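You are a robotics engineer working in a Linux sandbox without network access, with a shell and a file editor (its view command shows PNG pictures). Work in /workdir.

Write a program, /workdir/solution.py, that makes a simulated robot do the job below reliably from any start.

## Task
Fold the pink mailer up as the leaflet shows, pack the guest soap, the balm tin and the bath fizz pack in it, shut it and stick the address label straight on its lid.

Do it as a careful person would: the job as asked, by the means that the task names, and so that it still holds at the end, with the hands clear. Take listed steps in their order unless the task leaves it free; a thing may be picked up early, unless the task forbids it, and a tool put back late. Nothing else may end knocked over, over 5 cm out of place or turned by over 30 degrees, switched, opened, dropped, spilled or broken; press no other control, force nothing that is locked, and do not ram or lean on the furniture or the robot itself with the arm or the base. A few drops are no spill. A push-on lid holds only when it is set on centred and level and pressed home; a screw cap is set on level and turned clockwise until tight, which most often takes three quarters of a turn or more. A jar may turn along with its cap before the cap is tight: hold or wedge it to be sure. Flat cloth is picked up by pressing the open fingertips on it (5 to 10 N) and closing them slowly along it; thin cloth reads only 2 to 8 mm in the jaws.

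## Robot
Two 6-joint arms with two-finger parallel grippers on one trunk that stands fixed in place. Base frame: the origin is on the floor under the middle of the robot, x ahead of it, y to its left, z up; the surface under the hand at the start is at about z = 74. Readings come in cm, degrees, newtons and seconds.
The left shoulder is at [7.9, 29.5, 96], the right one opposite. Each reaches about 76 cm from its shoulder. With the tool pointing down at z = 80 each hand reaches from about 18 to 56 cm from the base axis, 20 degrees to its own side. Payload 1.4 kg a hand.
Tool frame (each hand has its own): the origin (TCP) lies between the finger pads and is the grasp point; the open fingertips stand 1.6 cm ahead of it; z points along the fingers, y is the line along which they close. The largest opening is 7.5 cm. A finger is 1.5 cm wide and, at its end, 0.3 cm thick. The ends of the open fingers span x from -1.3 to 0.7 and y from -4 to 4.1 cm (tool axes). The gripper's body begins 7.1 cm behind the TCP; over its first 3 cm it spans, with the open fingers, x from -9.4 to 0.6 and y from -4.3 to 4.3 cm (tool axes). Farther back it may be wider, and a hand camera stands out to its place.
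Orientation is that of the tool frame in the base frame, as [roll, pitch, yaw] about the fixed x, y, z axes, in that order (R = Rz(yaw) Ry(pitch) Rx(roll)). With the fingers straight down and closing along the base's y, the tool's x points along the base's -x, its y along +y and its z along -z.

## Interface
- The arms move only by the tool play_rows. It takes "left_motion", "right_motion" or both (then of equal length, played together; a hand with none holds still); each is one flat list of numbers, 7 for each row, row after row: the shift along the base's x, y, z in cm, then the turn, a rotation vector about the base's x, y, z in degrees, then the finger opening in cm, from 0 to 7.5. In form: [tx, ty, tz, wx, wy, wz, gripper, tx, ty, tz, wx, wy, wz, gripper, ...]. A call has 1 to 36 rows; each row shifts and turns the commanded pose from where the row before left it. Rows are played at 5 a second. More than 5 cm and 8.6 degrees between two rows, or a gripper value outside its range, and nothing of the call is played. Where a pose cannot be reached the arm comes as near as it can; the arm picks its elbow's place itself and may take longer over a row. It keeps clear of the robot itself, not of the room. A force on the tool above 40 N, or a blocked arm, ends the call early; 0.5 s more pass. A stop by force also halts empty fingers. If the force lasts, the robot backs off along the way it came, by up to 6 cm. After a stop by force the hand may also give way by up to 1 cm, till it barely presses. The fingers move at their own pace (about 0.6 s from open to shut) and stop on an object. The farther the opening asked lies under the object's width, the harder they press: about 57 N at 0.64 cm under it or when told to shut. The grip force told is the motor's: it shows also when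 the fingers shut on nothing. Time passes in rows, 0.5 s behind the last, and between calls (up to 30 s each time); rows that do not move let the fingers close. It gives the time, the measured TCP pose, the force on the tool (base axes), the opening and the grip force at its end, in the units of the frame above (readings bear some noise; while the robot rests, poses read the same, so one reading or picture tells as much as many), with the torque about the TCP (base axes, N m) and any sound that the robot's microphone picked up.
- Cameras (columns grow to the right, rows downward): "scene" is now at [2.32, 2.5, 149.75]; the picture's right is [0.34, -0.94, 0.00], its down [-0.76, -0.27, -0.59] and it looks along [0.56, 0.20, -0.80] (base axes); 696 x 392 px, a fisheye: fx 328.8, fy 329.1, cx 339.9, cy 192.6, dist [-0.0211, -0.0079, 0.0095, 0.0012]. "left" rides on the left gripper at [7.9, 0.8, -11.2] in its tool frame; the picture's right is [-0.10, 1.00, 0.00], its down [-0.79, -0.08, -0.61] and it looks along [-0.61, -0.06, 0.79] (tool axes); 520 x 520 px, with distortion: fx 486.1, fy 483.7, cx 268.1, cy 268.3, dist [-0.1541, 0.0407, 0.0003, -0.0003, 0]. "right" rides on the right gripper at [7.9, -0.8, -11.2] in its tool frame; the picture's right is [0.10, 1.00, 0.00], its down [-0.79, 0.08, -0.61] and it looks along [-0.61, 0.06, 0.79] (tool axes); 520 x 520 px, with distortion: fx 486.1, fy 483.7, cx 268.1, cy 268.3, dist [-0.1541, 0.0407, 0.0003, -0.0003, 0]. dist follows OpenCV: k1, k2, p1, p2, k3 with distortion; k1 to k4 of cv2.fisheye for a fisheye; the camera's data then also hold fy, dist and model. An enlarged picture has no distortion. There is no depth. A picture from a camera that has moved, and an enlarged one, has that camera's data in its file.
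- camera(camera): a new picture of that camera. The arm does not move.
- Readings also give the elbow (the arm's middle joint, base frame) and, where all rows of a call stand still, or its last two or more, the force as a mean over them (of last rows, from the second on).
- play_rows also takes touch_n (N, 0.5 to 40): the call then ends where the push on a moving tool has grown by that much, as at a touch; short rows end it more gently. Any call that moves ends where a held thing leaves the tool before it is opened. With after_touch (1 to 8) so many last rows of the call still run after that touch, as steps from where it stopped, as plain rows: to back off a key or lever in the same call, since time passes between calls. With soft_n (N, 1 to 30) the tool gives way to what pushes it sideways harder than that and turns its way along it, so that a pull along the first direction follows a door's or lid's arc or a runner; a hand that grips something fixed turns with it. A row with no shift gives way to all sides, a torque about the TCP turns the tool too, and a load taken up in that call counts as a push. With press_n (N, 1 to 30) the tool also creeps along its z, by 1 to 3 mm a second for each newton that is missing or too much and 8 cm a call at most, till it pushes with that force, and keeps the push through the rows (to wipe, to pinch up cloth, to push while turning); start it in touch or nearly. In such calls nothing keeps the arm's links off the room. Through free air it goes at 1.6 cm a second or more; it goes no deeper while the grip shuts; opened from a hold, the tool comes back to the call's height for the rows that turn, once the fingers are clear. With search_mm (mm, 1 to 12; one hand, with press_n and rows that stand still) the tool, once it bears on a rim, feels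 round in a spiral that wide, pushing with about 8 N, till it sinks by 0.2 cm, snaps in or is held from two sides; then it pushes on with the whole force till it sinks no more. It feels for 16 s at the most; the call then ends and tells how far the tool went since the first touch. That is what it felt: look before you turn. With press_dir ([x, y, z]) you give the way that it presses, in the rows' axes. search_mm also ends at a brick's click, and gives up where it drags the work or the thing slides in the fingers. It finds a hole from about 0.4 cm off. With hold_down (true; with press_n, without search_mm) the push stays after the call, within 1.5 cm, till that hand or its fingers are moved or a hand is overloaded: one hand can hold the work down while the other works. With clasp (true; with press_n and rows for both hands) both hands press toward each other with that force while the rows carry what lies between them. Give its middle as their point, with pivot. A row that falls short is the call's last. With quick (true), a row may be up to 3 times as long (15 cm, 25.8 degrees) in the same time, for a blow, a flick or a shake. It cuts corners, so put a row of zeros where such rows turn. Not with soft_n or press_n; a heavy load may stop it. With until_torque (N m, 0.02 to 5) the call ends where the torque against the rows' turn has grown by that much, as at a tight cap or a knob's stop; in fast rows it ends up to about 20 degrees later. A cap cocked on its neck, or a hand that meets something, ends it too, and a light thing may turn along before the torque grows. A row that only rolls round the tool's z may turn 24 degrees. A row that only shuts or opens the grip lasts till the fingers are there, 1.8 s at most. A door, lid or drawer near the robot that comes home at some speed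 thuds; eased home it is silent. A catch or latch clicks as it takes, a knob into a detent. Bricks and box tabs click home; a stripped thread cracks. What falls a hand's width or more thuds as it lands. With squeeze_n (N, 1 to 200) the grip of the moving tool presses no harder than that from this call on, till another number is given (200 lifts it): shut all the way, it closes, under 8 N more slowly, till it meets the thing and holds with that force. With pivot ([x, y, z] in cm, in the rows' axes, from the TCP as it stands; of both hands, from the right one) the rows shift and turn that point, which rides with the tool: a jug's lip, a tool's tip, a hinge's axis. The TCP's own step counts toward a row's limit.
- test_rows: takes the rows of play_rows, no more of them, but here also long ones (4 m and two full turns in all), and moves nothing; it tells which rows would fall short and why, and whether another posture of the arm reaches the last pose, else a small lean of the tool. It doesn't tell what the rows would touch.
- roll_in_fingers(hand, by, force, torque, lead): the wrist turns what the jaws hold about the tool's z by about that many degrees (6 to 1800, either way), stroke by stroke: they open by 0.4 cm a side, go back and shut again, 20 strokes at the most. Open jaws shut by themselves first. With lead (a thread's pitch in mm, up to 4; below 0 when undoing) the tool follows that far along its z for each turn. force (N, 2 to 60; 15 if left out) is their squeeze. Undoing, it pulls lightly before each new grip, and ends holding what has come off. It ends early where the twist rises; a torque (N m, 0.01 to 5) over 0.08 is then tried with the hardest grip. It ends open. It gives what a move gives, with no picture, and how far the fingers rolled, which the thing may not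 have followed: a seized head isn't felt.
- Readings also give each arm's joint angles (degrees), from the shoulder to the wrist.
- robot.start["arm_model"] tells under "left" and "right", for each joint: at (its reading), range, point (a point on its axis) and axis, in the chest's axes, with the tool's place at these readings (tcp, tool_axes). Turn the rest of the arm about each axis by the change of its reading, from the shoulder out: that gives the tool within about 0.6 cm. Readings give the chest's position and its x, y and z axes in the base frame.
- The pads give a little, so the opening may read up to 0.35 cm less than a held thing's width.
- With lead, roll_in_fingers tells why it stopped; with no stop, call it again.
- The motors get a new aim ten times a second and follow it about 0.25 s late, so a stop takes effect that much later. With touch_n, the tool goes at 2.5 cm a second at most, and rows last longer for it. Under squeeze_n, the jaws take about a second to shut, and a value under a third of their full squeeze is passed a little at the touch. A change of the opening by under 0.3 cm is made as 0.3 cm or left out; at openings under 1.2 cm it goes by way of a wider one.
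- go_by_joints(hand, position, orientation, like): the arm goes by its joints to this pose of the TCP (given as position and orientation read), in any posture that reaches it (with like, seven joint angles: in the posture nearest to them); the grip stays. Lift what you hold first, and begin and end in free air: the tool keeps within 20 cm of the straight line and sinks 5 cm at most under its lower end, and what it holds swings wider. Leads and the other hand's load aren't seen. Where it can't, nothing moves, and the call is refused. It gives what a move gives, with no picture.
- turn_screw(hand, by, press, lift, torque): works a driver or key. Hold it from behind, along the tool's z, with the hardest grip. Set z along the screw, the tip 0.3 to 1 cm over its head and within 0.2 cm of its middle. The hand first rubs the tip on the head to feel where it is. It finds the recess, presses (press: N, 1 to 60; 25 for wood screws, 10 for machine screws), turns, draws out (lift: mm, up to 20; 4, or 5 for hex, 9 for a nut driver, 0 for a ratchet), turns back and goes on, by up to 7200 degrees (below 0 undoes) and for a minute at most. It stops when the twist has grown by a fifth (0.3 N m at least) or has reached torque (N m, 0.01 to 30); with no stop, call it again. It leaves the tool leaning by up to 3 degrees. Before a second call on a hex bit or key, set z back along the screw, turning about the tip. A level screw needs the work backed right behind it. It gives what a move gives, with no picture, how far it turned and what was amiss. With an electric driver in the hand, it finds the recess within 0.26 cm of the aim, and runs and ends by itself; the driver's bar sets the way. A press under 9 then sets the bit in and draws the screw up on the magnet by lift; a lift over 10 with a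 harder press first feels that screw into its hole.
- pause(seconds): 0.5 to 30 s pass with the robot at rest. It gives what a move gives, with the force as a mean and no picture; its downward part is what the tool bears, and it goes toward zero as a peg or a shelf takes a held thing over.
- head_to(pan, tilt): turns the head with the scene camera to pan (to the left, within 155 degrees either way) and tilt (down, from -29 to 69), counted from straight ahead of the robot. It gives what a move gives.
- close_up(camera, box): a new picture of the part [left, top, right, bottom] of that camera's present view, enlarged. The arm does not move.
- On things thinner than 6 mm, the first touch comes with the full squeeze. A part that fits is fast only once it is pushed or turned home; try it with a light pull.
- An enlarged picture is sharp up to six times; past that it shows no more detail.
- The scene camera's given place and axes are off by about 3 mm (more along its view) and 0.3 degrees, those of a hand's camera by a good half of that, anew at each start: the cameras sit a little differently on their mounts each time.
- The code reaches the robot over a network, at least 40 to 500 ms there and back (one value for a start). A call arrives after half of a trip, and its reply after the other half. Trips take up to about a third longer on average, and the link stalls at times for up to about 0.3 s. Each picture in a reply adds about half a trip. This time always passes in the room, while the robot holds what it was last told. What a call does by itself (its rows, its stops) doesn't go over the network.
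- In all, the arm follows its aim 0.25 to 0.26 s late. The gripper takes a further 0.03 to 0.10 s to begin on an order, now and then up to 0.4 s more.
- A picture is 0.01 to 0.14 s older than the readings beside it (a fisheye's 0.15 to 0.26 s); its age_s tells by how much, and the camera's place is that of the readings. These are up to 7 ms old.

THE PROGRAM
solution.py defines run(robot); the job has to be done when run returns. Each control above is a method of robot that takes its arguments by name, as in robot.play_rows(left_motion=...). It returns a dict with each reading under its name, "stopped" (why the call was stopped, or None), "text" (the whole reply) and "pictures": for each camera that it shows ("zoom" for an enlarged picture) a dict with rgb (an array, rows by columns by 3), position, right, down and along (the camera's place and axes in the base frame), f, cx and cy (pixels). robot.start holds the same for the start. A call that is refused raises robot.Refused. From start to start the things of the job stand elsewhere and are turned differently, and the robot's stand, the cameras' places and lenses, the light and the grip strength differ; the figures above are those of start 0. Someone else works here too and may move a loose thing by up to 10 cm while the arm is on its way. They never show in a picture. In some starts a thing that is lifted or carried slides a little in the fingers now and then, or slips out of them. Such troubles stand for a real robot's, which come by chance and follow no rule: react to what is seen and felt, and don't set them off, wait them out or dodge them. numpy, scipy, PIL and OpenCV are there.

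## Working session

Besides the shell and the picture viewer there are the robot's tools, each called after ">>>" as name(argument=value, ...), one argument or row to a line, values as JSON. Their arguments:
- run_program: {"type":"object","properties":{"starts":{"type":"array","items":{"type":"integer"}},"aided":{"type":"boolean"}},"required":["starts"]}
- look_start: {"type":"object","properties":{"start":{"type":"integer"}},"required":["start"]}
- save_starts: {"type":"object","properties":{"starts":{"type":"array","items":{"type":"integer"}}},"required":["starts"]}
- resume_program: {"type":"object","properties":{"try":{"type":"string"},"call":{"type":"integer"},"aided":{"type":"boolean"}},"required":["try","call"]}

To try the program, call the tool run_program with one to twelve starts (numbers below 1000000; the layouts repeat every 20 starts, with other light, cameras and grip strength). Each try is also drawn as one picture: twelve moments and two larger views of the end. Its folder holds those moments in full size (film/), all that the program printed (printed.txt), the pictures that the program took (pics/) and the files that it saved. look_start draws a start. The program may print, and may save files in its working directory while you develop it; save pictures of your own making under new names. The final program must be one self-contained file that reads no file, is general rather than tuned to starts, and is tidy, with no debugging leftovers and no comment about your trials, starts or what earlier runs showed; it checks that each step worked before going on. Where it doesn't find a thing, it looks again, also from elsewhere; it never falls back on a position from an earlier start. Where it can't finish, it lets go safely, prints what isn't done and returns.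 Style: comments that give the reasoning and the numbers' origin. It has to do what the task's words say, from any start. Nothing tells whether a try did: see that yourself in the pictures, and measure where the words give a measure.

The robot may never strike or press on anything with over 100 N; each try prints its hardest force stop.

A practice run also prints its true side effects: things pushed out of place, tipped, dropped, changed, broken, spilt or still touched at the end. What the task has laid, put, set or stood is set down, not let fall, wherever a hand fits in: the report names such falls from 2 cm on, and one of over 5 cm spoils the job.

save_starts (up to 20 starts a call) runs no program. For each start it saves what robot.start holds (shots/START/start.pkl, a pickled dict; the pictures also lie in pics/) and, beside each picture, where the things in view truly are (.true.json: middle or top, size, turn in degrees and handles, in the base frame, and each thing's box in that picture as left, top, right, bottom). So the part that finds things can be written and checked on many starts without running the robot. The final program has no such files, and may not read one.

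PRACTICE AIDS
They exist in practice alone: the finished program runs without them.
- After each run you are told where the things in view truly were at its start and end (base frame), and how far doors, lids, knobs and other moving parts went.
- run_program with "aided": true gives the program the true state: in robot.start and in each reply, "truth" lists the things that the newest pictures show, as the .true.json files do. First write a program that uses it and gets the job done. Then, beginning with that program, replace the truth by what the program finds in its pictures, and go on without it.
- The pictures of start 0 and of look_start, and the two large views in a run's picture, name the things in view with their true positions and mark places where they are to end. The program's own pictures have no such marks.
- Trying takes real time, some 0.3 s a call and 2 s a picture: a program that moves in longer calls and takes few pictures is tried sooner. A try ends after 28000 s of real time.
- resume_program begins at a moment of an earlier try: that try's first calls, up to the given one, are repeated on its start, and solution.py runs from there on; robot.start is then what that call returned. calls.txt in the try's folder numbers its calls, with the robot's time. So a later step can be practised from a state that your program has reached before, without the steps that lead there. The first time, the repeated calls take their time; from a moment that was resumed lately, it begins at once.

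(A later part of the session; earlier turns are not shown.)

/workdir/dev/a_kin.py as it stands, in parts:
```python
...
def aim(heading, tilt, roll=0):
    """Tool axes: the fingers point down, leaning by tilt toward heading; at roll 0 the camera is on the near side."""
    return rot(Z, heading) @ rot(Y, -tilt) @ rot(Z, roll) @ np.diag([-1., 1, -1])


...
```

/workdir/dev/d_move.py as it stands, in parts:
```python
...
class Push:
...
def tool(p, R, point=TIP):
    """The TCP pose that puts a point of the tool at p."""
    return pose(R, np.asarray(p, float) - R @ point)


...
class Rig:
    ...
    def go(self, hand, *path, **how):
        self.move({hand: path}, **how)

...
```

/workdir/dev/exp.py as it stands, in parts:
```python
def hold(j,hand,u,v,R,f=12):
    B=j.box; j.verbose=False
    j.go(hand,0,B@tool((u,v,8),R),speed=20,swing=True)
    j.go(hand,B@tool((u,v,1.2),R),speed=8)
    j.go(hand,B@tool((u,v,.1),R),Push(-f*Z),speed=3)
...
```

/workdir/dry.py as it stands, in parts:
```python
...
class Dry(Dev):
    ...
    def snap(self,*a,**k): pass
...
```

```bash
cd /workdir && cat dev/a_kin.py dev/b_model.py dev/b_shape.py
```

```text
import numpy as np
import cv2
from scipy.spatial.transform import Rotation as Rot
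from scipy.optimize import least_squares

HANDS = ("left", "right")
SIDE = {"left": 1, "right": -1}
X, Y, Z = np.eye(3)


def unit(v):
    v = np.asarray(v, float)
    return v / np.linalg.norm(v)


def rot(axis, deg):
    return cv2.Rodrigues(unit(axis) * np.radians(deg))[0]


def rotvec(R):
    """Rotation vector of R in degrees."""
    return Rot.from_matrix(R).as_rotvec(degrees=True)


def from_rotvec(w):
    return cv2.Rodrigues(np.radians(np.asarray(w, float)))[0]


def pose(R=None, p=(0, 0, 0)):
    T = np.eye(4)
    if R is not None:
        T[:3, :3] = R
    T[:3, 3] = p
    return T


def inv(T):
    return pose(T[:3, :3].T, -T[:3, :3].T @ T[:3, 3])


def apply(T, pts):
    return np.asarray(pts, float) @ T[:3, :3].T + T[:3, 3]


def about(point, axis, deg):
    R = rot(axis, deg)
    return pose(R, np.asarray(point) - R @ point)


UPPER, FORE, FORE_BEND, WRIST = 26.4, np.hypot(24.5, 6.0), np.degrees(np.arctan2(6.0, 24.5)), 7.4
TOOL_HOME = np.array([[0., 0, 1], [0, 1, 0], [-1, 0, 0]])
TCP_FROM_WRIST = np.array([4.4, 0, 16.63])
LOW = np.array([-140., -88, 2, -88, -88, -118])
HIGH = np.array([140., 118, 175, 88, 88, 118])


def links(hand, q):
    """Frames at the shoulder, elbow, wrist pitch, wrist centre and TCP."""
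    T1 = pose(rot(Z, q[0]), (6, 30 * SIDE[hand], 96)) @ pose(rot(Y, q[1]), (2, 0, 0))
    T2 = T1 @ pose(rot(Y, q[2] - 90), (0, 0, UPPER))
    T3 = T2 @ pose(rot(Y, q[3]), (24.5, 0, 6))
    T4 = T3 @ pose(rot(Z, q[4]) @ rot(X, q[5]) @ TOOL_HOME, (WRIST, 0, 0))
    return T1, T2, T3, T4, T4 @ pose(p=TCP_FROM_WRIST)


def fk(hand, q):
    return links(hand, q)[-1]


def ik(hand, T):
    """Joint angles for a TCP pose and the margin (degrees) to the nearest limit; below 0 it is out of reach."""
    R = T[:3, :3]
    w = T[:3, 3] - R @ TCP_FROM_WRIST - (6, 30 * SIDE[hand], 96)
    q1 = np.degrees(np.arctan2(w[1], w[0]))
    M = rot(Z, -q1) @ R @ TOOL_HOME.T
    pitch = np.arctan2(-M[2, 0], M[0, 0])
    if pitch < -np.pi / 2:
        pitch += 2 * np.pi
    q5 = np.degrees(np.arcsin(np.clip(M[1, 0], -1, 1)))
    q6 = np.degrees(np.arctan2(-M[1, 2], M[1, 1]))
    r, h = np.hypot(w[0], w[1]) - 2 - WRIST * np.cos(pitch), w[2] + WRIST * np.sin(pitch)
    d = np.hypot(r, h)
    bend = np.degrees(np.arccos(np.clip((d * d - UPPER ** 2 - FORE ** 2) / (2 * UPPER * FORE), -1, 1)))
    q2 = np.degrees(np.arctan2(r, h) - np.arccos(np.clip((d * d + UPPER ** 2 - FORE ** 2) / (2 * UPPER * d), -1, 1)))
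    q3 = bend + FORE_BEND
    q = np.array([q1, q2, q3, np.degrees(pitch) - q2 - q3 + 90, q5, q6])
    return q, min((q - LOW).min(), (HIGH - q).min(), 5 * (UPPER + FORE - 0.5 - d))


def read_joints(hand, reply):
    a, s = reply[hand + "_joint angles"], SIDE[hand]
    return np.array([-s * a[0], a[1], a[3], a[4], s * (a[5] - 90), -s * a[6]])


def read_pose(hand, reply):
    return pose(Rot.from_euler("xyz", reply[hand + "_orientation"], degrees=True).as_matrix(), reply[hand + "_position"])


def blend(A, B, t):
    return pose(from_rotvec(t * rotvec(B[:3, :3] @ A[:3, :3].T)) @ A[:3, :3], (1 - t) * A[:3, 3] + t * B[:3, 3])


def aim(heading, tilt, roll=0):
    """Tool axes: the fingers point down, leaning by tilt toward heading; at roll 0 the camera is on the near side."""
    return rot(Z, heading) @ rot(Y, -tilt) @ rot(Z, roll) @ np.diag([-1., 1, -1])


def jacobian(hand, q, point):
    """Shift (m) of a point of the tool and the tool's turn, for each radian of each joint."""
    T1, T2, T3, T4, T = links(hand, q)
    axes = [Z, T1[:3, 1], T2[:3, 1], T3[:3, 1], T3[:3, 2], T4[:3, 2]]
    origins = [np.array([6, 30 * SIDE[hand], 96])] + [F[:3, 3] for F in (T1, T2, T3, T4, T4)]
    return np.array([np.r_[np.cross(a, apply(T, point) - o) / 100, a] for a, o in zip(axes, origins)]).T


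CARD = 0.26


def _mirrored(half):
    return half + [(u, -v) for u, v in reversed(half)]


def _panels():
    notch = [(-11.05 + 1.1 * np.cos(a), 1.1 * np.sin(a)) for a in np.radians([90, 65, 40, 15])]
    ear = [(5.95, 8.48), (5.95, 13.45), (6.3, 13.8), (9.2, 13.8), (10.6, 11.4), (10.8, 8.48)]
    P = {
        "base": (None, (0, 0), None, _mirrored([(5.65, 8.83), (-5.65, 8.83)])),
        "front": ("base", (-5.65, 0), Y, _mirrored([(-5.65, 8.6), (-11.05, 8.6)] + notch)),
        "back": ("base", (5.65, 0), -Y, _mirrored([(5.65, 8.6), (11.0, 8.6)])),
        "lid": ("back", (10.96, 0), -Y, _mirrored([(10.96, 7.83), (22.1, 7.83)])),
        "tuck": ("lid", (21.96, 0), -Y, _mirrored([(21.96, 7.35), (24.9, 7.35), (25.9, 7.05), (26.65, 6.3), (26.95, 5.3)])),
    }
    for hand, s in SIDE.items():
        def side(points, su=1):
            return [(su * u, s * v) for u, v in points]
        P[hand + " outer"] = ("base", (0, s * 8.83), s * X, side([(5.78, 8.83), (5.78, 14.24), (-5.78, 14.24), (-5.78, 8.83)]))
        P[hand + " top"] = (hand + " outer", (0, s * 14.12), s * X, side([(5.38, 14.12), (5.38, 14.82), (-5.38, 14.82), (-5.38, 14.12)]))
        P[hand + " inner"] = (hand + " top", (0, s * 14.82), s * X, side([(5.38, 14.82), (5.15, 20.02), (-5.15, 20.02), (-5.38, 14.82)]))
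        P[hand + " front ear"] = ("front", (0, s * 8.48), s * X, side(ear, -1))
        P[hand + " back ear"] = ("back", (0, s * 8.48), s * X, side(ear))
        P[hand + " wing"] = ("lid", (0, s * 7.7), s * X, side(
            [(11.25, 7.7), (11.45, 8.7), (12.3, 9.85), (13.9, 11.1), (16.0, 12.2), (19.95, 12.2), (21.45, 7.7)]))
    return P


PANELS = _panels()


def panel_poses(angles):
    out = {}
    for name, (parent, pivot, axis, _) in PANELS.items():
        out[name] = pose(p=(0, 0, CARD / 2)) if parent is None else out[parent] @ about((*pivot, 0), axis, angles.get(name, 0))
    return out


class View:
    def __init__(self, pic):
        self.rgb = np.asarray(pic["rgb"], np.float32)
        axes = np.c_[pic["right"], pic["down"], pic["along"]]
        self.T = pose(Rot.from_matrix(axes).as_matrix(), pic["position"])
        self.f, self.c = np.array([pic["f"], pic.get("fy", pic["f"])]), np.array([pic["cx"], pic["cy"]])
        self.model, self.k = pic.get("model"), pic.get("dist")

    def pixels(self, cam):
        """Pixels of points given in the camera's own frame."""
        xy = cam[..., :2] / np.maximum(cam[..., 2:], 1e-3)
        r2 = (xy ** 2).sum(-1, keepdims=True) + 1e-12
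        if self.model == "fisheye":
            t = np.arctan(np.sqrt(r2))
            xy = xy * t * np.polyval([*self.k[3::-1], 1], t * t) / np.sqrt(r2)
        elif self.model:
            r2 = np.minimum(r2, 1.5)
            xy = xy * (1 + self.k[0] * r2 + self.k[1] * r2 ** 2 + self.k[4] * r2 ** 3)
        return xy * self.f + self.c

    def project(self, pts):
        return self.pixels(apply(inv(self.T), pts))

    def inside(self, px, margin=2):
        h, w = self.rgb.shape[:2]
        return (px[..., 0] >= margin) & (px[..., 0] < w - 1 - margin) & (px[..., 1] >= margin) & (px[..., 1] < h - 1 - margin)

    def sample(self, px, image=None):
        px = np.asarray(px, np.float32)
        return cv2.remap(self.rgb if image is None else image, px[..., 0], px[..., 1], cv2.INTER_LINEAR)


def block(xs, ys, zs):
    return np.array([(x, y, z) for x in xs for y in ys for z in zs], float)


def drum(a, b, radius):
    axis = unit(np.subtract(b, a))
    spoke = radius * unit(np.cross(axis, (0.1, 0.2, 0.3)))
    return np.array([end + rot(axis, deg) @ spoke for end in np.array([a, b]) for deg in range(0, 360, 45)])


FINGER = [np.r_[block((-0.6, 0.6), (0, 0.3), [1.6]), block((-2.9, 0.6), (0, 0.7), [-0.9])],
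          np.r_[block((-2.9, 0.6), (0, 0.7), [-0.9]), block((-6.3, 0.6), (0, 2.3), [-4.5])],
          np.r_[block((-6.3, 0.6), (0, 2.3), [-4.5]), block((-10.3, 0.6), (0, 2.3), (-5.8, -8.2))]]
PALM = [block((-10.2, 0.6), (-4.4, 4.4), (-7.1, -9.3)), block((-10, -7), (-1.5, 1.5), (-9, -12)), drum((-4.4, 0, -9.3), (-4.4, 0, -19), 3.2),
        block((7.3, 10.2), (-2, 2), (-10.6, -13.8)), drum((8.5, 0, -13), (-1.5, 0, -12), 0.8)]
WRIST_PARTS = [block((4.4, 10.4), (-3, 3), (3, 9.0)), drum((0, -3.6, 0), (0, 3.6, 0), 3.6), block((0, 7.4), (-2.5, 2.5), (0, 6))]
FOREARM = [drum((4, 0, 6), (24.5, 0, 6), 3.2), block((-4, 8), (-4, 4), (-4, 9))]


def arm_parts(hand, q, width):
    """The arm as convex bodies (their corners in the base frame): the two fingertips first."""
    _, elbow, pitch, _, tcp = links(hand, q)
    fingers = [(part + (0, width / 2, 0)) * (1, s, 1) for part in FINGER for s in (1, -1)]
    return [apply(T, part) for T, parts in ((tcp, fingers + PALM), (pitch, WRIST_PARTS), (elbow, FOREARM)) for part in parts]


def _directions(n=700):
    z, turn = np.linspace(-1, 1, n), np.arange(n) * np.pi * (3 - np.sqrt(5))
    return np.r_[np.c_[np.sqrt(1 - z * z) * np.cos(turn), np.sqrt(1 - z * z) * np.sin(turn), z], np.eye(3), -np.eye(3)].T


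DIRECTIONS = _directions()


def gaps(these, those):
    """The least gap between each pair of convex bodies: the widest slab that fits between them."""
    high = np.array([(body @ DIRECTIONS).max(0) for body in these], np.float32)
    low = np.array([(body @ DIRECTIONS).min(0) for body in those], np.float32)
    return (low - high[:, None]).max(-1)


def panel_bodies(box, angles):
    return {name: apply(box @ T, [(u, v, z) for u, v in PANELS[name][3] for z in (-CARD / 2, CARD / 2)]) for name, T in panel_poses(angles).items()}


TRUNK = block((-10, 15.5), (-36, 36), (60, 85))
```

```bash
cd /workdir && cat dev/c_see.py dev/d_move.py
```

```text
def pinkness(rgb):
    return (rgb[..., 0] + rgb[..., 2] - 2 * rgb[..., 1]) / (rgb.sum(-1) + 30)


def flat_mask(scale, size, turn=0.0):
    """The flat blank seen from above: rows run along x, columns along y, the base's middle in the centre."""
    mask = np.zeros((size, size), np.uint8)
    for panel in PANELS.values():
        pts = np.array(panel[3]) @ rot(Z, turn)[:2, :2].T
        cv2.fillPoly(mask, [np.round(16 * (pts[:, ::-1] * scale + size // 2)).astype(np.int32)], 1, shift=4)
    return mask


def flat_outline():
    scale, size = 40, 2400
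    mask = flat_mask(scale, size)
    c = max(cv2.findContours(mask, cv2.RETR_EXTERNAL, cv2.CHAIN_APPROX_NONE)[0], key=len)[:, 0, ::-1].astype(float)
    t = np.roll(c, -5, 0) - np.roll(c, 5, 0)
    n = (np.c_[t[:, 1], -t[:, 0]] / (np.linalg.norm(t, axis=1)[:, None] + 1e-9))[::12]
    c = c[::12]
    free = mask[tuple((c + 0.6 * scale * n).astype(int).T)] == 0
    return np.c_[(c[free] - size // 2) / scale, np.full(free.sum(), CARD)], np.c_[n[free], np.zeros(free.sum())]


OUTLINE, OUTWARD = flat_outline()


def nudge(x):
    return pose(from_rotvec(x[3:6]), x[:3])


def level(x, y, z, yaw):
    return pose(rot(Z, yaw), (x, y, z))


def yaw_of(T):
    return np.degrees(np.arctan2(T[1, 0], T[0, 0]))


def search_blank(view, table):
    scale, size = 2, 121
    x, y = np.meshgrid(np.arange(-20, 100, 1 / scale), np.arange(-70, 70, 1 / scale), indexing="ij")
    rgb = cv2.GaussianBlur(view.sample(view.project(np.stack([x, y, np.full_like(x, table)], -1))), (0, 0), 0.8)
    p = pinkness(rgb)
    lit = rgb.mean(-1) > 90
    wood = np.percentile(p[lit & (x > 20) & (x < 65) & (abs(y) < 45)], 35)
    seen = ((p > wood + 0.05) & lit).astype(np.float32) - ((p < wood + 0.03) & lit)
    best = (-1,)
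    for yaw in range(-180, 180, 3):
        mask = flat_mask(scale, size, yaw)
        template = 1.5 * mask.astype(np.float32) - 0.5 * cv2.dilate(mask, np.ones((9, 9))).astype(np.float32)
        _, score, _, (col, row) = cv2.minMaxLoc(cv2.matchTemplate(seen, template, cv2.TM_CCORR))
        at = row + size // 2, col + size // 2
        best = max(best, (score / abs(template).sum(), x[at], y[at], table, yaw))
    return level(*best[1:]) if best[0] > 0.35 else None


class Sighting:
    """The flat blank's outline matched in one picture; blank is its pose in the camera's frame."""

    def __init__(self, view, blank, reaches):
        self.view, self.blank = view, blank
        rgb = view.rgb
        pink = cv2.GaussianBlur(rgb[..., 0] + rgb[..., 2] - 2 * rgb[..., 1], (0, 0), 1.2)
        box = np.ones((9, 9))
        dark = (rgb.mean(-1) < 0.5 * np.percentile(rgb.mean(-1), 80)).astype(np.uint8)
        hidden = cv2.dilate(cv2.morphologyEx(dark, cv2.MORPH_OPEN, box), box).astype(np.float32)
        x = np.zeros(6)
        for reach in reaches:
            p, along, out = (view.pixels(apply(self.blank, OUTLINE + 0.05 * d)) for d in (0, np.cross(Z, OUTWARD), OUTWARD))
            n = (along - p)[:, ::-1] * (-1, 1)
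            n *= (np.sign(((out - p) * n).sum(1)) / (np.linalg.norm(n, axis=1) + 1e-9))[:, None]
            steps = np.linspace(-reach, reach, max(41, 2 * reach + 1))
            line = p[:, None] + steps[:, None] * n[:, None]
            if reach > 5:
                edge = -np.gradient(view.sample(line, pink), steps, axis=1)
            else:
                slope = np.gradient(view.sample(line), steps, axis=1)
                edge = np.linalg.norm(slope, axis=-1) * (slope[..., 2] < 0)
            clear = view.inside(line, 4) & (view.sample(line, hidden) < 0.1)
            edge *= clear
            k = edge.argmax(1)
            visible = clear[:, len(steps) // 2]
            ok = (edge.max(1) > 3) & view.inside(p) & (k > 0) & (k < len(steps) - 1)
            self.points, self.normals, self.found = OUTLINE[ok], n[ok], line[ok, k[ok]]
            fit = least_squares(lambda x: np.r_[self.misfit(blank @ nudge(x)), x / (2, 2, 2, 4, 4, 4)], x, loss="cauchy", f_scale=reach / 6)
            x, self.blank = fit.x, blank @ nudge(fit.x)
        hits = (abs(self.misfit(self.blank)) < 1.5).sum()
        self.good = hits > 70 and hits > 0.7 * visible.sum()
        self.information = fit.jac.T @ fit.jac

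    def misfit(self, blank):
        return ((self.view.pixels(apply(blank, self.points)) - self.found) * self.normals).sum(1)


TIP = np.array([0, 0, 1.6])
OPEN = 7.5
STIFFNESS = np.radians([80, 80, 80, 10, 10, 10])


class Push:
    def __init__(self, force=(0, 0, 0), point=TIP):
        self.force = np.r_[force, np.subtract(point, TIP)]


class Failed(Exception):
    pass


def tool(p, R, point=TIP):
    """The TCP pose that puts a point of the tool at p."""
    return pose(R, np.asarray(p, float) - R @ point)


def sag(q):
    upper, fore, hand = np.radians([90 - q[1], q[1] + q[2] - 90 - FORE_BEND, q[1] + q[2] + q[3] - 90])
    wrist = 1.5 * np.cos(hand)
    elbow = wrist + 4.8 * np.cos(fore)
    return np.array([0, elbow + 8.2 * np.cos(upper), elbow, wrist, 0, 0])


class Arm:
    def __init__(self, hand, reply):
        self.hand = hand
        self.sent = read_pose(hand, reply)
        self.q = ik(hand, self.sent)[0]
        self.grip = OPEN
        self.offset, self.give, self.mount = np.zeros(6), np.zeros(6), np.eye(4)
        self.way = np.zeros(6)
        self.friction = np.array([0.35, 1.5, 1.0, 1.0, 0.9, 0.65])
        self.bias = np.array([0, -0.3, 0.1, -0.2, 0, 0])
        self.lash = np.full(6, 0.15)
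        self.push = Push().force
        self.note(reply)

    def note(self, reply):
        self.read = read_pose(self.hand, reply)
        self.q_read = ik(self.hand, self.read)[0]
        self.width, self.force = reply[self.hand + "_width"], np.array(reply[self.hand + "_wrist_force"])

    def error(self, q):
        return self.offset + self.give * sag(q) - self.lash * self.way

    @property
    def goal(self):
        return fk(self.hand, self.q)

    @property
    def now(self):
        return fk(self.hand, self.q_read + self.error(self.q_read))

    def command(self, q):
        self.way = 0.5 * self.way if self.push[2] < -5 and (q == self.q).all() else np.clip(self.way + (q - self.q) / 0.15, -1, 1)
        spring = jacobian(self.hand, q, TIP + self.push[3:])[:3].T @ self.push[:3] / STIFFNESS
        self.q = q
        aimed = np.clip(q - self.error(q) + self.bias + self.friction * self.way + spring, LOW + 0.3, HIGH - 0.3)
        return fk(self.hand, aimed)


class Rig:
    def __init__(self, robot):
        self.robot = robot
        self.arm = {hand: Arm(hand, robot.start) for hand in HANDS}
        self.table = 74.0
        self.scene_mount = np.eye(4)
        self.heard = []

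    def call(self, name, **arguments):
        reply = getattr(self.robot, name)(**arguments)
        if "left_position" in reply:
            for arm in self.arm.values():
                arm.note(reply)
        return reply

    def sampled(self, hand, path, speed, swing):
        """Joint angles and openings, one for each row, along a path of poses and openings."""
        arm = self.arm[hand]
        q, grip, push, out = arm.q, arm.grip, arm.push, []
        for goal in path:
            if isinstance(goal, Push):
                out += [(q, grip, push + t * (goal.force - push)) for t in (0.25, 0.5, 0.75, 1)]
                push = goal.force
                continue
            if np.isscalar(goal):
                out += [(q, goal, push)] * (1 + int(abs(goal - grip) / 2))
                grip = goal
                continue
            start, (end, margin) = fk(hand, q), ik(hand, goal)
            if margin < 0:
                raise Failed(f"the {hand} hand cannot reach {goal[:3, 3].round(1)} {end.round()}")
            a, b = start @ pose(p=TIP), goal @ pose(p=TIP)
            n = int(np.ceil(max(np.linalg.norm(b[:3, 3] - a[:3, 3]) / speed * 5, abs(end - q).max() / min(7, speed * 1.2), 1) - 1e-6))
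            for t in np.arange(1, n + 1) / n:
                step = q + t * (end - q)
                T = blend(a, b, t)
                if swing:
                    T[:3, :3] = fk(hand, step)[:3, :3]
                straight, margin = ik(hand, T @ pose(p=-TIP))
                out.append((straight if margin > 0 and abs(straight - step).max() < 45 else step, grip, push))
            q = end
        return out

    def move(self, paths, speed=6.0, swing=False, rest=1, **options):
        """Play paths ({hand: poses and openings}) together; speed is that of the fingertips in cm/s."""
        steps = {hand: self.sampled(hand, path, speed, swing) for hand, path in paths.items()}
        rows = {hand: [] for hand in steps}
        for k in range(max(map(len, steps.values())) + rest):
            aims = {}
            for hand, step in steps.items():
                arm = self.arm[hand]
                q, arm.grip, arm.push = step[min(k, len(step) - 1)]
                aims[hand] = arm.sent, arm.command(q)
            self.dev_check(steps)  #dev
            delta = {h: np.r_[b[:3, 3] - a[:3, 3], rotvec(b[:3, :3] @ a[:3, :3].T)] for h, (a, b) in aims.items()}
            parts = 1 + int(max(max(np.linalg.norm(d[:3]) / 4.9, np.linalg.norm(d[3:]) / 8.5) for d in delta.values()))
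            for hand, d in delta.items():
                self.arm[hand].sent = aims[hand][1]
                rows[hand] += [[*(d / parts), self.arm[hand].grip]] * parts
        count = len(next(iter(rows.values())))
        for chunk in np.array_split(np.arange(count), -(-count // 36)):
            reply = self.call("play_rows", **{hand + "_motion": [float(v) for k in chunk for v in rows[hand][k]] for hand in rows}, **options)
            if reply["stopped"] or "out of reach" in reply["text"]:
                raise Failed("a move was stopped: " + str(reply["stopped"]))

    def go(self, hand, *path, **how):
        self.move({hand: path}, **how)

    def zoom(self, middle, radius):
        """An enlarged scene picture of a ball of that radius."""
        spokes = np.array([self.scene.T[:3, k] * s for k in (0, 1) for s in (1, -1)])
        px = self.scene.project(np.asarray(middle) + radius * spokes)
        size = np.array(self.scene.rgb.shape[1::-1])
        box = np.r_[np.clip(px.min(0), 0, size - 20), np.clip(px.max(0), 20, size)]
        view = View(self.call("close_up", camera="scene", box=[int(b) for b in box])["pictures"]["zoom"])
        view.T = view.T @ self.scene_mount
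        return view

    def overview(self, pan=0, tilt=58):
        self.call("head_to", pan=pan, tilt=tilt)
        self.call("pause", seconds=0.5)
        self.scene = View(self.call("camera", camera="scene")["pictures"]["scene"])
        self.scene.T = self.scene.T @ self.scene_mount
        return self.scene

    def hand_view(self, hand):
        arm = self.arm[hand]
        view = View(self.call("camera", camera=hand)["pictures"][hand])
        view.on_tool = inv(arm.read) @ view.T
        view.T = arm.now @ view.on_tool @ arm.mount
        return view

    def park(self, *hands):
        self.move({hand: [pose(aim(SIDE[hand] * 40, 0), (25, SIDE[hand] * 46, 98))] for hand in hands}, speed=20, swing=True)

    def calibrate(self):
        self.park(*HANDS)
        for pan, tilt in ((0, 58), (15, 50), (-15, 50), (0, 66)):
            blank = search_blank(self.overview(pan, tilt), self.table)
            if blank is not None:
                break
        else:
            raise Failed("the mailer was not found")
        view = self.zoom(apply(blank, (6, 0, 0)), 24)
        above = Sighting(view, inv(view.T) @ blank, (25, 12, 6, 4, 3))
        sights = []
        for hand, arm in self.arm.items():
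            s, lags = SIDE[hand], []
            middle = apply(blank, (3, 0, 0))
            bearing = np.degrees(np.arctan2(middle[1] - 30 * s, middle[0] - 6))
            for turn, tilt, roll, distance in ((0, 20, 85, 32), (-50, 35, 100, 26), (-30, 12, 20, 31), (0, 5, -10, 26), (40, 30, -110, 31), (-40, 30, -50, 27)):
                R = aim(bearing + s * turn, tilt, s * roll)
                T = tool(middle, R, np.array([7.9, 0, -11.2]) + distance * np.array([-0.61, 0, 0.79]))
                T[2, 3] = max(T[2, 3], self.table + 11)
                T[0, 3] = max(T[0, 3], 33)
                while ik(hand, T)[1] < 6 and ik(hand, T)[0][2] < 70:
                    T[:3, 3] -= rot(Z, bearing) @ X
                if ik(hand, T)[1] < 3:
                    continue
                self.go(hand, T, speed=20, swing=True, rest=3)
                view = self.hand_view(hand)
                sight = Sighting(view, inv(view.T) @ blank, (60, 40, 25, 15, 8, 5, 4))
                lags.append((arm.way, ik(hand, arm.sent)[0] - arm.q_read))
                print(hand, sight.good, len(sight.points), arm.q.round())  #dev
                if sight.good:
                    sights.append((hand, arm.q_read, arm.way, view.on_tool, sight))
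                    blank = self.adjust(blank, above, sights)
            way, lag = np.array(lags).transpose(1, 2, 0)
            for j in range(6):
                A = np.r_[np.c_[np.ones(way.shape[1]), way[j]], np.eye(2)]
                arm.bias[j], arm.friction[j] = np.linalg.lstsq(A, np.r_[lag[j], arm.bias[j], arm.friction[j]], rcond=None)[0]
            self.park(hand)
        self.box = blank

    def adjust(self, blank, above, sights):
        def weights(sight, floor):
            return np.linalg.cholesky(np.linalg.inv(4 * np.linalg.inv(sight.information) + np.diag(np.square(floor)))).T

        def apart(A, B):
            D = inv(A) @ B
            return np.r_[D[:3, 3], rotvec(D[:3, :3])]

        own = {"left": slice(10, 28), "right": slice(28, 46)}
        per_arm = [1, 1, 1.5, 2, 2, 4] + [0.15, 0.15, 0.2, 0.2, 0.2, 0.2] + [1e-3, 0.04, 0.08, 0.4, 1e-3, 1e-3]
        spread = np.array([3, 3, 0.15, 5] + [0.3, 0.3, 0.5, 0.3, 0.3, 0.3] + 2 * per_arm)
        W = [weights(s[-1], [0.1] * 3 + [0.2] * 3) for s in sights]
        W_above = weights(above, [0.01] * 6)

        def placed(x):
            return level(blank[0, 3] + x[0], blank[1, 3] + x[1], 74 + x[2], yaw_of(blank) + x[3])

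        def misfit(x):
            B = placed(x)
            out = [x / spread, W_above @ apart(above.blank, inv(above.view.T @ nudge(x[4:10])) @ B)]
            for (hand, q, way, on_tool, sight), w in zip(sights, W):
                y = x[own[hand]]
                camera = fk(hand, q + y[:6] + y[12:] * sag(q) - self.arm[hand].lash * way) @ on_tool @ nudge(y[6:12])
                out.append(w @ apart(sight.blank, inv(camera) @ B))
            return np.concatenate(out)

        fit = least_squares(misfit, np.zeros(46), x_scale=spread, loss="soft_l1", f_scale=2, ftol=1e-4)
        x = fit.x
        for hand, arm in self.arm.items():
            y = x[own[hand]]
            arm.offset, arm.mount, arm.give = y[:6], nudge(y[6:12]), y[12:]
        self.table, self.scene_mount = 74 + x[2], nudge(x[4:10])
        self.dev_fit = x, fit.fun[46:].std()  #dev
        return placed(x)
```

```bash
cd /workdir && cat dev/exp.py dev/z_dev.py dev/e_job.py build.sh dry.py L dev/lib.py
```

```text
def hold(j,hand,u,v,R,f=12):
    B=j.box; j.verbose=False
    j.go(hand,0,B@tool((u,v,8),R),speed=20,swing=True)
    j.go(hand,B@tool((u,v,1.2),R),speed=8)
    j.go(hand,B@tool((u,v,.1),R),Push(-f*Z),speed=3)
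def arc(j,hand,hinge,out,length,roll,w=7.5,tilt=7,over=1.3,top=60,force=0,follow=0):
    B=j.box; hinge=np.array(hinge,float); out=np.array(out,float)
    head=np.degrees(np.arctan2(-out[1],-out[0]))
    R=aim(head,tilt,roll); sy=np.sign(R[:,1]@out); P=np.array([0,sy*(w/2),1.6])
    j.point=P
    T=lambda d,z,a=0:B@tool(hinge+d*out+z*Z,aim(head,tilt-follow*a,roll),P)
    A=lambda a,r:T(r*np.cos(np.radians(a)),r*np.sin(np.radians(a)),a)
    F=lambda a:Push(-force*B[:3,:3]@(np.cos(np.radians(a))*out+np.sin(np.radians(a))*Z))
    j.verbose=False
    j.go(hand,w,T(length+.8,7),speed=20,swing=True)
    j.go(hand,T(length+.8,1))
    j.verbose=True
    j.go(hand,T(length+.8,-.3),speed=3)
    j.go(hand,T(length-over,-.1),F(0),speed=3)
    for a in range(12,top+1,12):
        j.go(hand,A(a,length-over),F(a*.5),speed=2)
    j.snap()
    j.go(hand,Push(),A(a,length+2),speed=5)
    j.go(hand,T(length,8),speed=10)
    j.snap()
def x_hold(j): hold(j,'left',3,6,aim(-90,35,90))
def x_front(j): arc(j,'right',(-5.65,-6,0),-X,5.4,90,force=3,top=48)
def x_side(j): arc(j,'right',(0,-12,0),-Y,8,-90,top=60,force=1,follow=.25)
def x_back(j): arc(j,'right',(5.65,-10.8,0),X,5.05,-90,top=48,force=2)
def x_hold0(j): hold(j,'left',0,5,aim(-90,35,0))
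def x_front0(j): arc(j,'right',(-5.65,-4,0),-X,5.4,90,force=3,top=48)
def pinch_up(j,hand,hinge,out,length,roll,top=40,S=8,N=15):
    B=j.box; hinge=np.array(hinge,float); out=np.array(out,float)
    head=np.degrees(np.arctan2(-out[1],-out[0]))
    sy=np.sign(aim(head,0,roll)[:,1]@out); P=lambda w:np.array([0,-sy*w/2,1.6])
    T=lambda d,z,t,w:B@tool(hinge+d*out+z*Z,aim(head,t,roll),P(w))
    d=length+.8-7.5; j.point=P(-6.7)
    j.verbose=False
    j.go(hand,7.5,T(d,7,2,7.5),speed=20,swing=True,squeeze_n=200)
    j.go(hand,T(d,1.3,2,7.5))
    j.verbose=True
    j.go(hand,T(d,.1,2,7.5),Push(-12*Z,P(4)),speed=3)
    j.go(hand,0,rest=3,squeeze_n=8)
    j.go(hand,Push(-N*Z,P(6.5)),squeeze_n=S)
    path=[]
    for a in range(10,top+1,10):
        c=length*np.cos(np.radians(a))-d,length*np.sin(np.radians(a))-.26
        w=np.hypot(*c); t=-np.degrees(np.arctan2(c[1],c[0]))
        path.append(T(d,.1,t,w))
    j.go(hand,*path,speed=5)
    j.snap()
    j.go(hand,7.5,Push(),T(d,3.5,t*.7,w),speed=5,squeeze_n=200)
    j.go(hand,T(d,8,2,w),speed=10)
    j.snap()
def x_front(j): pinch_up(j,'right',(-5.65,-6,0),-X,5.4,90,top=30)
def x_side(j): pinch_up(j,'right',(0,-14.5,0),-Y,5.5,-90,top=50)
def x_back(j): pinch_up(j,'right',(5.65,-10.8,0),X,5.05,-90)
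def x_front(j): pinch_up(j,'right',(-5.65,-6,0),-X,5.4,90,top=40,S=6,N=22)
def x_side(j): pinch_up(j,'right',(0,-14.5,0),-Y,5.5,-90,top=50,S=5,N=22)
def x_back(j): pinch_up(j,'right',(5.65,-10.8,0),X,5.05,-90,S=6,N=22)

def x_front(j): pinch_up(j,'right',(-5.65,-6,0),-X,5.4,90,top=40,S=14,N=22)
def x_side(j): pinch_up(j,'right',(0,-14.5,0),-Y,5.5,-90,top=50,S=14,N=22)
def x_lside(j): j.park('right'); pinch_up(j,'left',(0,14.5,0),Y,5.5,90,top=50,S=7,N=15); j.park('left')
def x_back(j): pinch_up(j,'right',(5.65,-10.4,0),X,5.05,-90,S=14,N=22)
def x_ear(j):
    j.snap=lambda *a:None
    pinch_up(j,'left',(7.7,8.48,0),Y,5.3,90,top=40,S=14,N=22)
    m=j.truth.get('pink mailer')
    if m: j.box=level(*m['centre'][:2],j.table,m['yaw']+90)@inv(j.first)@j.box if 0 else pose(p=np.r_[np.subtract(m['centre'][:2],j.first[:2]),0])@j.box
    j.go('left',j.box@tool((7,17,9),aim(-90,30,90)),speed=15)
    hold(j,'right',7.7,-3,aim(90,25,-90))
    sweep(j,'left',(7.7,8.48,0),Y,5.3,aim(-90,42,90),(90,170))
    del j.snap
def x_first(j): j.first=j.truth['pink mailer']['centre'] if j.truth else None
def x_re(j): j.box=j.box@level(-.2,1,0,-1)
def x_hold(j): hold(j,'left',2.5,5,aim(-90,35,90))
def x_fs(j):
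    B=j.box; hand='right'; R=aim(10,36,-90); j.point=TIP; r=3.8
    T=lambda d,z,R=R:B@tool((-5.65-d,-4,z),R)
    A=lambda a,R=R,r=r:T(r*np.cos(np.radians(a)),.13+r*np.sin(np.radians(a)),R)
    R=aim(0,36,90); T.__defaults__=(R,); A.__defaults__=(R,r)
    j.verbose=False
    j.go(hand,0,T(7,7),speed=20,swing=True)
    j.go(hand,T(6.5,.2))
    j.verbose=True
    j.go(hand,T(4,.5),speed=3)
    j.go(hand,A(25,R,3),speed=3)
    j.go(hand,A(50,R,3.3),speed=3)
    for a in (90,170):
        j.go(hand,*[A(x) for x in np.linspace(50,a,7)],speed=5,rest=3)
        j.go(hand,*[A(x) for x in np.linspace(a,a/2-20,7)],speed=8)
    R2=aim(0,0,90)
    j.go(hand,T(4,8),T(-3,8,R2),A(140,R2),speed=10)
    for a in (70,50,30):
        j.go(hand,*[A(x,R2) for x in np.linspace(130,a,5)],speed=5,rest=3)
        j.go(hand,*[A(x,R2) for x in np.linspace(a,130,5)],speed=8)
    j.go(hand,T(-3,9,R2))
def x_cat(j):
    B=j.box; hand='right'; R=aim(30,20,0); j.verbose=False
    j.go(hand,B@tool((21,-3,8),R),speed=15,swing=True)
    j.verbose=True
    j.go(hand,B@tool((21,-3,.1),R),Push(-8*Z),speed=4)
    for u in (18,16,14,12): j.go(hand,B@tool((u,-3,.1),R),speed=3)
    j.snap()
    j.go(hand,Push(),B@tool((24,-3,12),R),speed=6)
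    j.snap()


import pickle, os, time, json
np.set_printoptions(precision=2, suppress=True, linewidth=220)
_print = print
def print(*a):
    with open('log.txt', 'a') as f: _print(*a, file=f)
SHORT = {'front wall': 'F', 'back wall': 'B', 'lid': 'Lid', 'left outer wall': 'Lo', 'left wall top': 'Lt', 'left inner wall': 'Li', 'right outer wall': 'Ro', 'right wall top': 'Rt', 'right inner wall': 'Ri',
         'left front ear': 'LFe', 'left back ear': 'LBe', 'right front ear': 'RFe', 'right back ear': 'RBe', 'left lid wing': 'Lw', 'right lid wing': 'Rw'}
KNOWN = ('time', 'left_', 'right_', 'chest', 'head', 'right joints', 'left joints', 'taken')
class Dev(Job):
    ncall = 0; truth = {}; verbose = False; t = 0
    def call(self, name, **kw):
        r = Job.call(self, name, **kw)
        self.ncall += 1; self.t = r.get('time', self.t)
        if r.get('truth'): self.truth = {t['name']: t for t in r['truth']}
        extra = [l for l in r['text'].split('\n') if not l.startswith(KNOWN) and 'of its own' not in l]
        if extra: print('   !!', self.ncall, extra)
        if name in ('close_up', 'camera'):
            with open('truths.jsonl', 'a') as f: f.write(json.dumps([self.ncall, sorted(os.listdir('pics'))[-1], r.get('truth')]) + '\n')
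        if self.verbose and name == 'play_rows': self.show([h for h in HANDS if h + '_motion' in kw])
        return r
    worst = {}
    def dev_check(self, hands):
        P = {h: arm_parts(h, a.q, a.grip) for h, a in self.arm.items()}
        def note(k, g):
            if g.min() < self.worst.get(k, (99,))[0]: self.worst[k] = (round(float(g.min()), 1), [int(i) for i in np.unravel_index(g.argmin(), g.shape)], self.ncall + 1)
        note('hands', gaps(P['left'], P['right']))
        for h in hands:
            q = self.arm[h].q
            note('trunk', gaps(P[h], [TRUNK])[:, 0]); note('table', np.array([p[:, 2].min() - 74 + 9 * (k < 4) for k, p in enumerate(P[h])]))
            note('joint', np.minimum(q - LOW, HIGH - q))
    def show(self, hands=(), tag=''):
        s = f'{self.ncall} {tag}'
        for h in hands:
            a = self.arm[h]; Bi = inv(self.box)
            P = getattr(self, 'point', TIP); p = apply(Bi @ a.now, P)
            s += f' {h[0]}{p.round(1)} e{(p - apply(Bi @ a.goal, P)).round(1)} w{a.width:.1f}'
        m = self.truth.get('pink mailer')
        if m: s += f" box{apply(inv(self.box), m['centre']).round(1)} {m['yaw'] + 90 - yaw_of(self.box):.0f}/{m['tilt']}"
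        s += ' ' + ' '.join(f"{SHORT.get(n[12:], n[12:])}={t['now']:.0f}" for n, t in sorted(self.truth.items()) if abs(t.get('now', 0)) > .7)
        print(' '.join(s.split()))
    def snap(self, tag='', radius=19):
        self.zoom(apply(self.box, (2, 0, 4)), radius); self.show(tag='snap ' + tag + ' ' + sorted(os.listdir('pics'))[-1][:3])
    def save(self, tag):
        pickle.dump({k: v for k, v in self.__dict__.items() if k not in ('robot', 'arm', 'scene')} | {'_arm': {h: a.__dict__ for h, a in self.arm.items()}, '_scene': self.scene.__dict__}, open(f'ck_{tag}.pkl', 'wb'))
        print(f'== {tag} done: call {self.ncall} t {self.t}', self.worst); self.worst.clear()
    def load(self, f):
        d = pickle.load(open(f, 'rb'))
        for h, a in d.pop('_arm').items(): self.arm[h].__dict__.update(a); self.arm[h].push = np.r_[self.arm[h].push, 0, 0, 0][:6]
        self.scene = View.__new__(View); self.scene.__dict__.update(d.pop('_scene'))
        self.__dict__.update(d)

def run(robot):
    j = Dev(robot)
    if RESUME: j.load('/workdir/runs/' + RESUME)
    try:
        for st in STAGES:
            name, *args = st.split(':')
            globals()[name](j, *args) if name.startswith('x_') else getattr(j, name)(*args)
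            j.save(st.replace(':', '_'))
    except Exception:
        import traceback; print(traceback.format_exc()[-700:])
        j.snap('fail')


class Job(Rig):
    pass
#!/bin/bash
# build.sh "stage stage ..." [run/ck_x.pkl]
cd /workdir
cat dev/[a-z]_*.py dev/exp.py > solution.py
echo "STAGES='$1'.split(); RESUME='$2'" >> solution.py
python3 -c "import solution" && [ -n "$2" ] && python3 -c "import pickle;print('resume at call',pickle.load(open('runs/$2','rb'))['ncall'])"
true
"""dry.py "stages" [x y yaw ...] : reach and clearances without the simulator"""
import sys,glob
src=''.join(open(f).read() for f in sorted(glob.glob('/workdir/dev/[a-z]_*.py'))+['/workdir/dev/exp.py'])
exec(src)
print=_print
class R0: start=pickle.load(open('/workdir/shots/5/start.pkl','rb'))
class Dry(Dev):
    dry=True
    def call(self,name,**kw):
        self.ncall+=1
        if name=='play_rows': self.t+=.7+len(kw.get('left_motion',kw.get('right_motion')))/35
        for a in self.arm.values(): a.q_read=a.q; a.width=a.grip
        return {'stopped':None,'text':''}
    def snap(self,*a,**k): pass
    def show(self,*a,**k): pass
def dry(stages,x,y,yaw,quiet=False):
    j=Dry(R0); j.park(*HANDS); j.box=level(x,y,74,yaw); j.angles={}; j.worst.clear(); out=[]
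    for st in stages.split():
        name,*args=st.split(':')
        try: globals()[name](j,*args) if name.startswith('x_') else getattr(j,name)(*args)
        except Failed as e: out.append(f'{st} FAILED {e}'); break
        out.append(f'{st} t={j.t:.0f} '+' '.join(f'{k}={v[0]}{v[1]}@{v[2]}' for k,v in j.worst.items() if v[0]<{'joint':12}.get(k,4))); j.worst.clear()
    print((x,y,yaw),'\n   '.join(out))
if __name__=='__main__':
    a=[float(v) for v in sys.argv[2:]] or [40.2,-1,3]
    for k in range(0,len(a),3): dry(sys.argv[1],*a[k:k+3])
#!/bin/bash
# L [n pics] [cols] [width] : log of the last run and a montage of its last pictures
cd /workdir; d=$(ls -d runs/* | sort -V | tail -1); echo $d; cut -c1-230 $d/log.txt | tail -${4:-70}
python3 mont.py pics/m.png ${2:-3} ${3:-440} $(ls $d/pics/*.png | sort -V | tail -${1:-6})
import glob
exec(''.join(open(f).read() for f in sorted(glob.glob('/workdir/dev/[a-y]_*.py'))))
import pickle,sys,json,time
from PIL import Image
np.set_printoptions(precision=2,suppress=True,linewidth=200)
def load_view(f):
    J=json.load(open(f[:-4]+'.json')); J['rgb']=np.array(Image.open(f).convert('RGB')); return View(J)
def grid(ims,cols,out='/workdir/pics/m.png'):
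    ims=[np.clip(i,0,255).astype('u1') for i in ims]
    while len(ims)%cols: ims.append(0*ims[0])
    Image.fromarray(np.vstack([np.hstack(ims[i:i+cols]) for i in range(0,len(ims),cols)])).save(out)
```

View /workdir/start0/pics/000_scene.png

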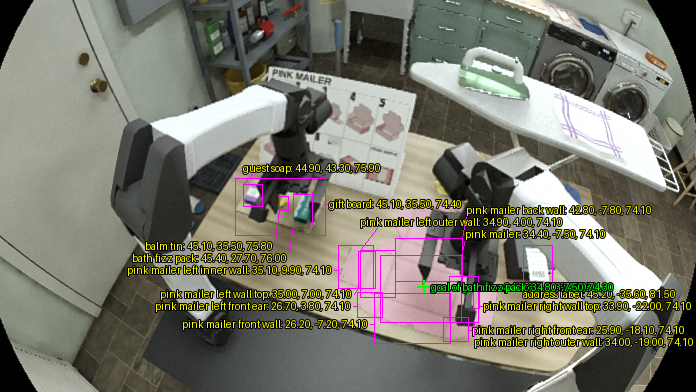

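```bash
cd /workdir && cat >> dev/exp.py <<'EOF'
def x_cat(j):
    B=j.box; hand='right'; R=aim(30,38,0); j.verbose=False
    j.go(hand,B@tool((20.5,-3,8),R),speed=15,swing=True)
    j.verbose=True
    j.go(hand,B@tool((20.5,-3,.1),R),Push(-8*Z),speed=4)
    for u in (18,16,14,12): j.go(hand,B@tool((u,-3,.1),R),speed=3)
    j.snap()
    j.go(hand,B@tool((19,-3,.1),R),Push(),B@tool((20,-3,10),R),speed=6)
    j.snap()
EOF
python3 dry.py "x_hold x_fs x_cat" 40.2 -1 3; ./build.sh "x_re x_hold x_fs x_cat" 023_start5/ck_x_front.pkl
```

```text
(40.2, -1.0, 3.0) x_hold t=11 table=3.8[4]@4
   x_fs t=57 hands=1.0[6, 6]@14 trunk=-0.2[8]@6 table=3.8[4]@6
   x_cat t=76 table=3.4[9]@23
resume at call 61
```

>>> resume_program(
  try="023_start5",
  call=61,
  aided=true,
)

```text
start 5: the program ran to its end; ended at 163 s after 6 calls; force stops 0; side effects: gift box is still touched; picture: runs/025_start5/film.png
truly, at the start (base frame, cm): pink mailer middle [40.2, -1.0, 74.1], turned -87.0 degrees; guest soap middle [48.1, 23.7, 75.9], turned -64.0 degrees; pink mailer inside top [40.6, -1.0, 74.3], turned -87.0 degrees; balm tin middle [55.1, 27.2, 75.8], turned -64.0 degrees; bath fizz pack middle [62.1, 30.6, 76.0], turned -64.0 degrees; pink mailer right front ear middle [32.6, -12.3, 74.1], turned to -0.0 degrees (shut 90.0, open 0.0); pink mailer front wall middle [32.0, -1.4, 74.1], turned to 0.0 degrees (shut 90.0, open 0.0); pink mailer right outer wall middle [40.7, -12.5, 74.1], turned to -0.0 degrees (shut 90.0, open 0.0); pink mailer right wall top middle [40.9, -15.5, 74.1], turned to 0.0 degrees (shut 90.0, open 0.0); pink mailer right inner wall middle [41.0, -18.4, 74.1], turned to 0.0 degrees (shut 90.0, open 0.0); pink mailer left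 front ear middle [31.6, 9.6, 74.1], turned to -0.0 degrees (shut 90.0, open 0.0); pink mailer right back ear middle [48.9, -11.6, 74.1], turned to 0.0 degrees (shut 90.0, open 0.0); pink mailer left outer wall middle [39.7, 10.5, 74.1], turned to -0.0 degrees (shut 90.0, open 0.0); pink mailer back wall middle [48.5, -0.7, 74.1], turned to -0.0 degrees (shut 90.0, open 0.0); pink mailer left wall top middle [39.6, 13.5, 74.1], turned to 0.0 degrees (shut 90.0, open 0.0); pink mailer left inner wall middle [39.5, 16.4, 74.1], turned to 0.0 degrees (shut 90.0, open 0.0)
truly, at the end (base frame, cm): pink mailer middle [40.3, -0.3, 74.1], turned -88.0 degrees; guest soap middle [48.1, 23.7, 75.9], turned -64.0 degrees; pink mailer inside top [40.7, -0.2, 74.3], turned -88.0 degrees; balm tin middle [55.1, 27.2, 75.8], turned -64.0 degrees; address label middle [48.3, -43.4, 81.5], turned -80.0 degrees; pink mailer left outer wall middle [39.8, 11.2, 74.2], turned to 0.1 degrees (shut 90.0, open 0.0); pink mailer front wall middle [32.1, -0.6, 74.8], turned to 14.1 degrees (shut 90.0, open 0.0); pink mailer left back ear middle [48.0, 11.0, 74.4], turned to -0.0 degrees (shut 90.0, open 0.0); pink mailer back wall middle [48.6, 0.1, 74.4], turned to 5.4 degrees (shut 90.0, open 0.0); pink mailer left wall top middle [39.7, 14.2, 74.2], turned to -0.1 degrees (shut 90.0, open 0.0); pink mailer right front ear middle [32.6, -11.5, 74.8], turned to 1.3 degrees (shut 90.0, open 0.0); pink mailer left front ear middle [31.8, 10.4, 74.8], turned to 0.0 degrees (shut 90.0, open 0.0); pink mailer left inner wall middle [39.6, 17.2, 74.2], turned to -0.0 degrees (shut 90.0, open 0.0); pink mailer left lid wing middle [56.4, 10.0, 75.1], turned to 0.0 degrees (shut 90.0, open 0.0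); pink mailer right outer wall middle [40.7, -11.7, 74.2], turned to 0.0 degrees (shut 90.0, open 0.0); pink mailer lid middle [56.7, 0.4, 75.0], turned to -1.3 degrees (shut 90.0, open 0.0)
truly, parts that move: pink mailer right front ear turns from 90 (shut) to 0 (open) degrees: -0 at the start, -0 to 1.3 on the way, 1.3 at the end; pink mailer front wall turns from 90 (shut) to 0 (open) degrees: 0 at the start, 0 to 14.1 on the way, 14.1 at the end; pink mailer right outer wall turns from 90 (shut) to 0 (open) degrees: -0 at the start, -0.1 to -0 on the way, 0 at the end; pink mailer right wall top turns from 90 (shut) to 0 (open) degrees: 0 at the start, -0.2 to 6 on the way, 0.3 at the end; pink mailer right inner wall turns from 90 (shut) to 0 (open) degrees: 0 at the start, -0.4 to 43.6 on the way, 18.3 at the end; pink mailer left front ear turns from 90 (shut) to 0 (open) degrees: -0 at the start, -0 to -0 on the way, 0 at the end; pink mailer right back ear turns from 90 (shut) to 0 (open) degrees: 0 at the start, 0 to 5.5 on the way, 5.5 at the end; pink mailer left outer wall turns from 90 (shut) to 0 (open) degrees: -0 at the start, -0 to 0.1 on the way, 0.1 at the end
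```

```bash
cd /workdir && ./L 1 1 600; tail -8 runs/025_start5/calls.txt | cut -c1-250
```

```text
runs/025_start5
== x_re done: call 61 t 147.8 {}
== x_hold done: call 64 t 156.9 {'hands': (4.7, [6, 5], 63), 'trunk': (14.5, [9], 62), 'table': (3.8, [4], 64), 'joint': (12.4, [3], 62)}
   !! 66 ["right hand out of reach, approached as far as the arm can: row 5 (row 5: the arm would meet the robot's body; short by 0.4 cm and 0.0 degrees)"]
Traceback (most recent call last):
  File "solution.py", line 626, in run
    globals()[name](j, *args) if name.startswith('x_') else getattr(j, name)(*args)
    ~~~~~~~~~~~~~~~^^^^^^^^^^
  File "solution.py", line 715, in x_fs
    j.go(hand,T(6.5,.2))
    ~~~~^^^^^^^^^^^^^^^^
  File "solution.py", line 461, in go
    self.move({hand: path}, **how)
    ~~~~~~~~~^^^^^^^^^^^^^^^^^^^^^
  File "solution.py", line 458, in move
    raise Failed("a move was stopped: " + str(reply["stopped"]))
<run_path>.Failed: a move was stopped: None

67 snap fail 092 box[-0. -0.1 0.1] 0/0 B=5 F=14 RFe=1
60 147.8 s play_rows
61 148.2 s close_up
62 152.6 s play_rows
63 154.7 s play_rows
64 156.9 s play_rows
65 160.2 s play_rows
66 162.1 s play_rows
67 162.5 s close_up
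```

```bash
cd /workdir && cat >> dev/exp.py <<'EOF'
def x_hold(j): hold(j,'left',2.5,6.5,aim(-90,42,90))
def x_fs(j):
    B=j.box; hand='right'; r=3.8; R=aim(0,33,90)
    P=np.array([0,-np.sign(R[0,1])*3.75,1.6]); j.point=P
    T=lambda d,z,R=R:B@tool((-5.65-d,-4,z),R,P)
    A=lambda a,R=R,r=r:T(r*np.cos(np.radians(a)),.13+r*np.sin(np.radians(a)),R)
    j.verbose=False
    j.go(hand,7.5,T(6.5,7),speed=20,swing=True)
    j.go(hand,T(6.2,.3))
    j.verbose=True
    j.go(hand,T(4,.4),speed=3)
    j.go(hand,T(2.5,1),speed=3)
    j.go(hand,A(50,R,3.3),speed=3)
    for a in (90,170):
        j.go(hand,*[A(x) for x in np.linspace(50,a,7)],speed=5,rest=3)
        j.go(hand,*[A(x) for x in np.linspace(a,a/2-20,7)],speed=8)
    R2=aim(0,0,90); P[1]=0
    j.go(hand,T(4,8),0,T(-3,8,R2),A(140,R2),speed=10)
    for a in (70,45,20,0):
        j.go(hand,*[A(x,R2) for x in np.linspace(130,a,7)],speed=5,rest=3)
        j.go(hand,*[A(x,R2) for x in np.linspace(a,130,7)],speed=8)
    j.go(hand,T(-3,9,R2))
EOF
python3 dry.py "x_hold x_fs x_cat" 40.0 0 2; ./build.sh "x_re x_hold x_fs x_cat" 023_start5/ck_x_front.pkl
```

```text
(40.0, 0.0, 2.0) x_hold t=11 table=3.1[4]@4
   x_fs t=65 hands=3.4[6, 6]@14
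   x_cat t=84 table=3.4[9]@25
resume at call 61
```

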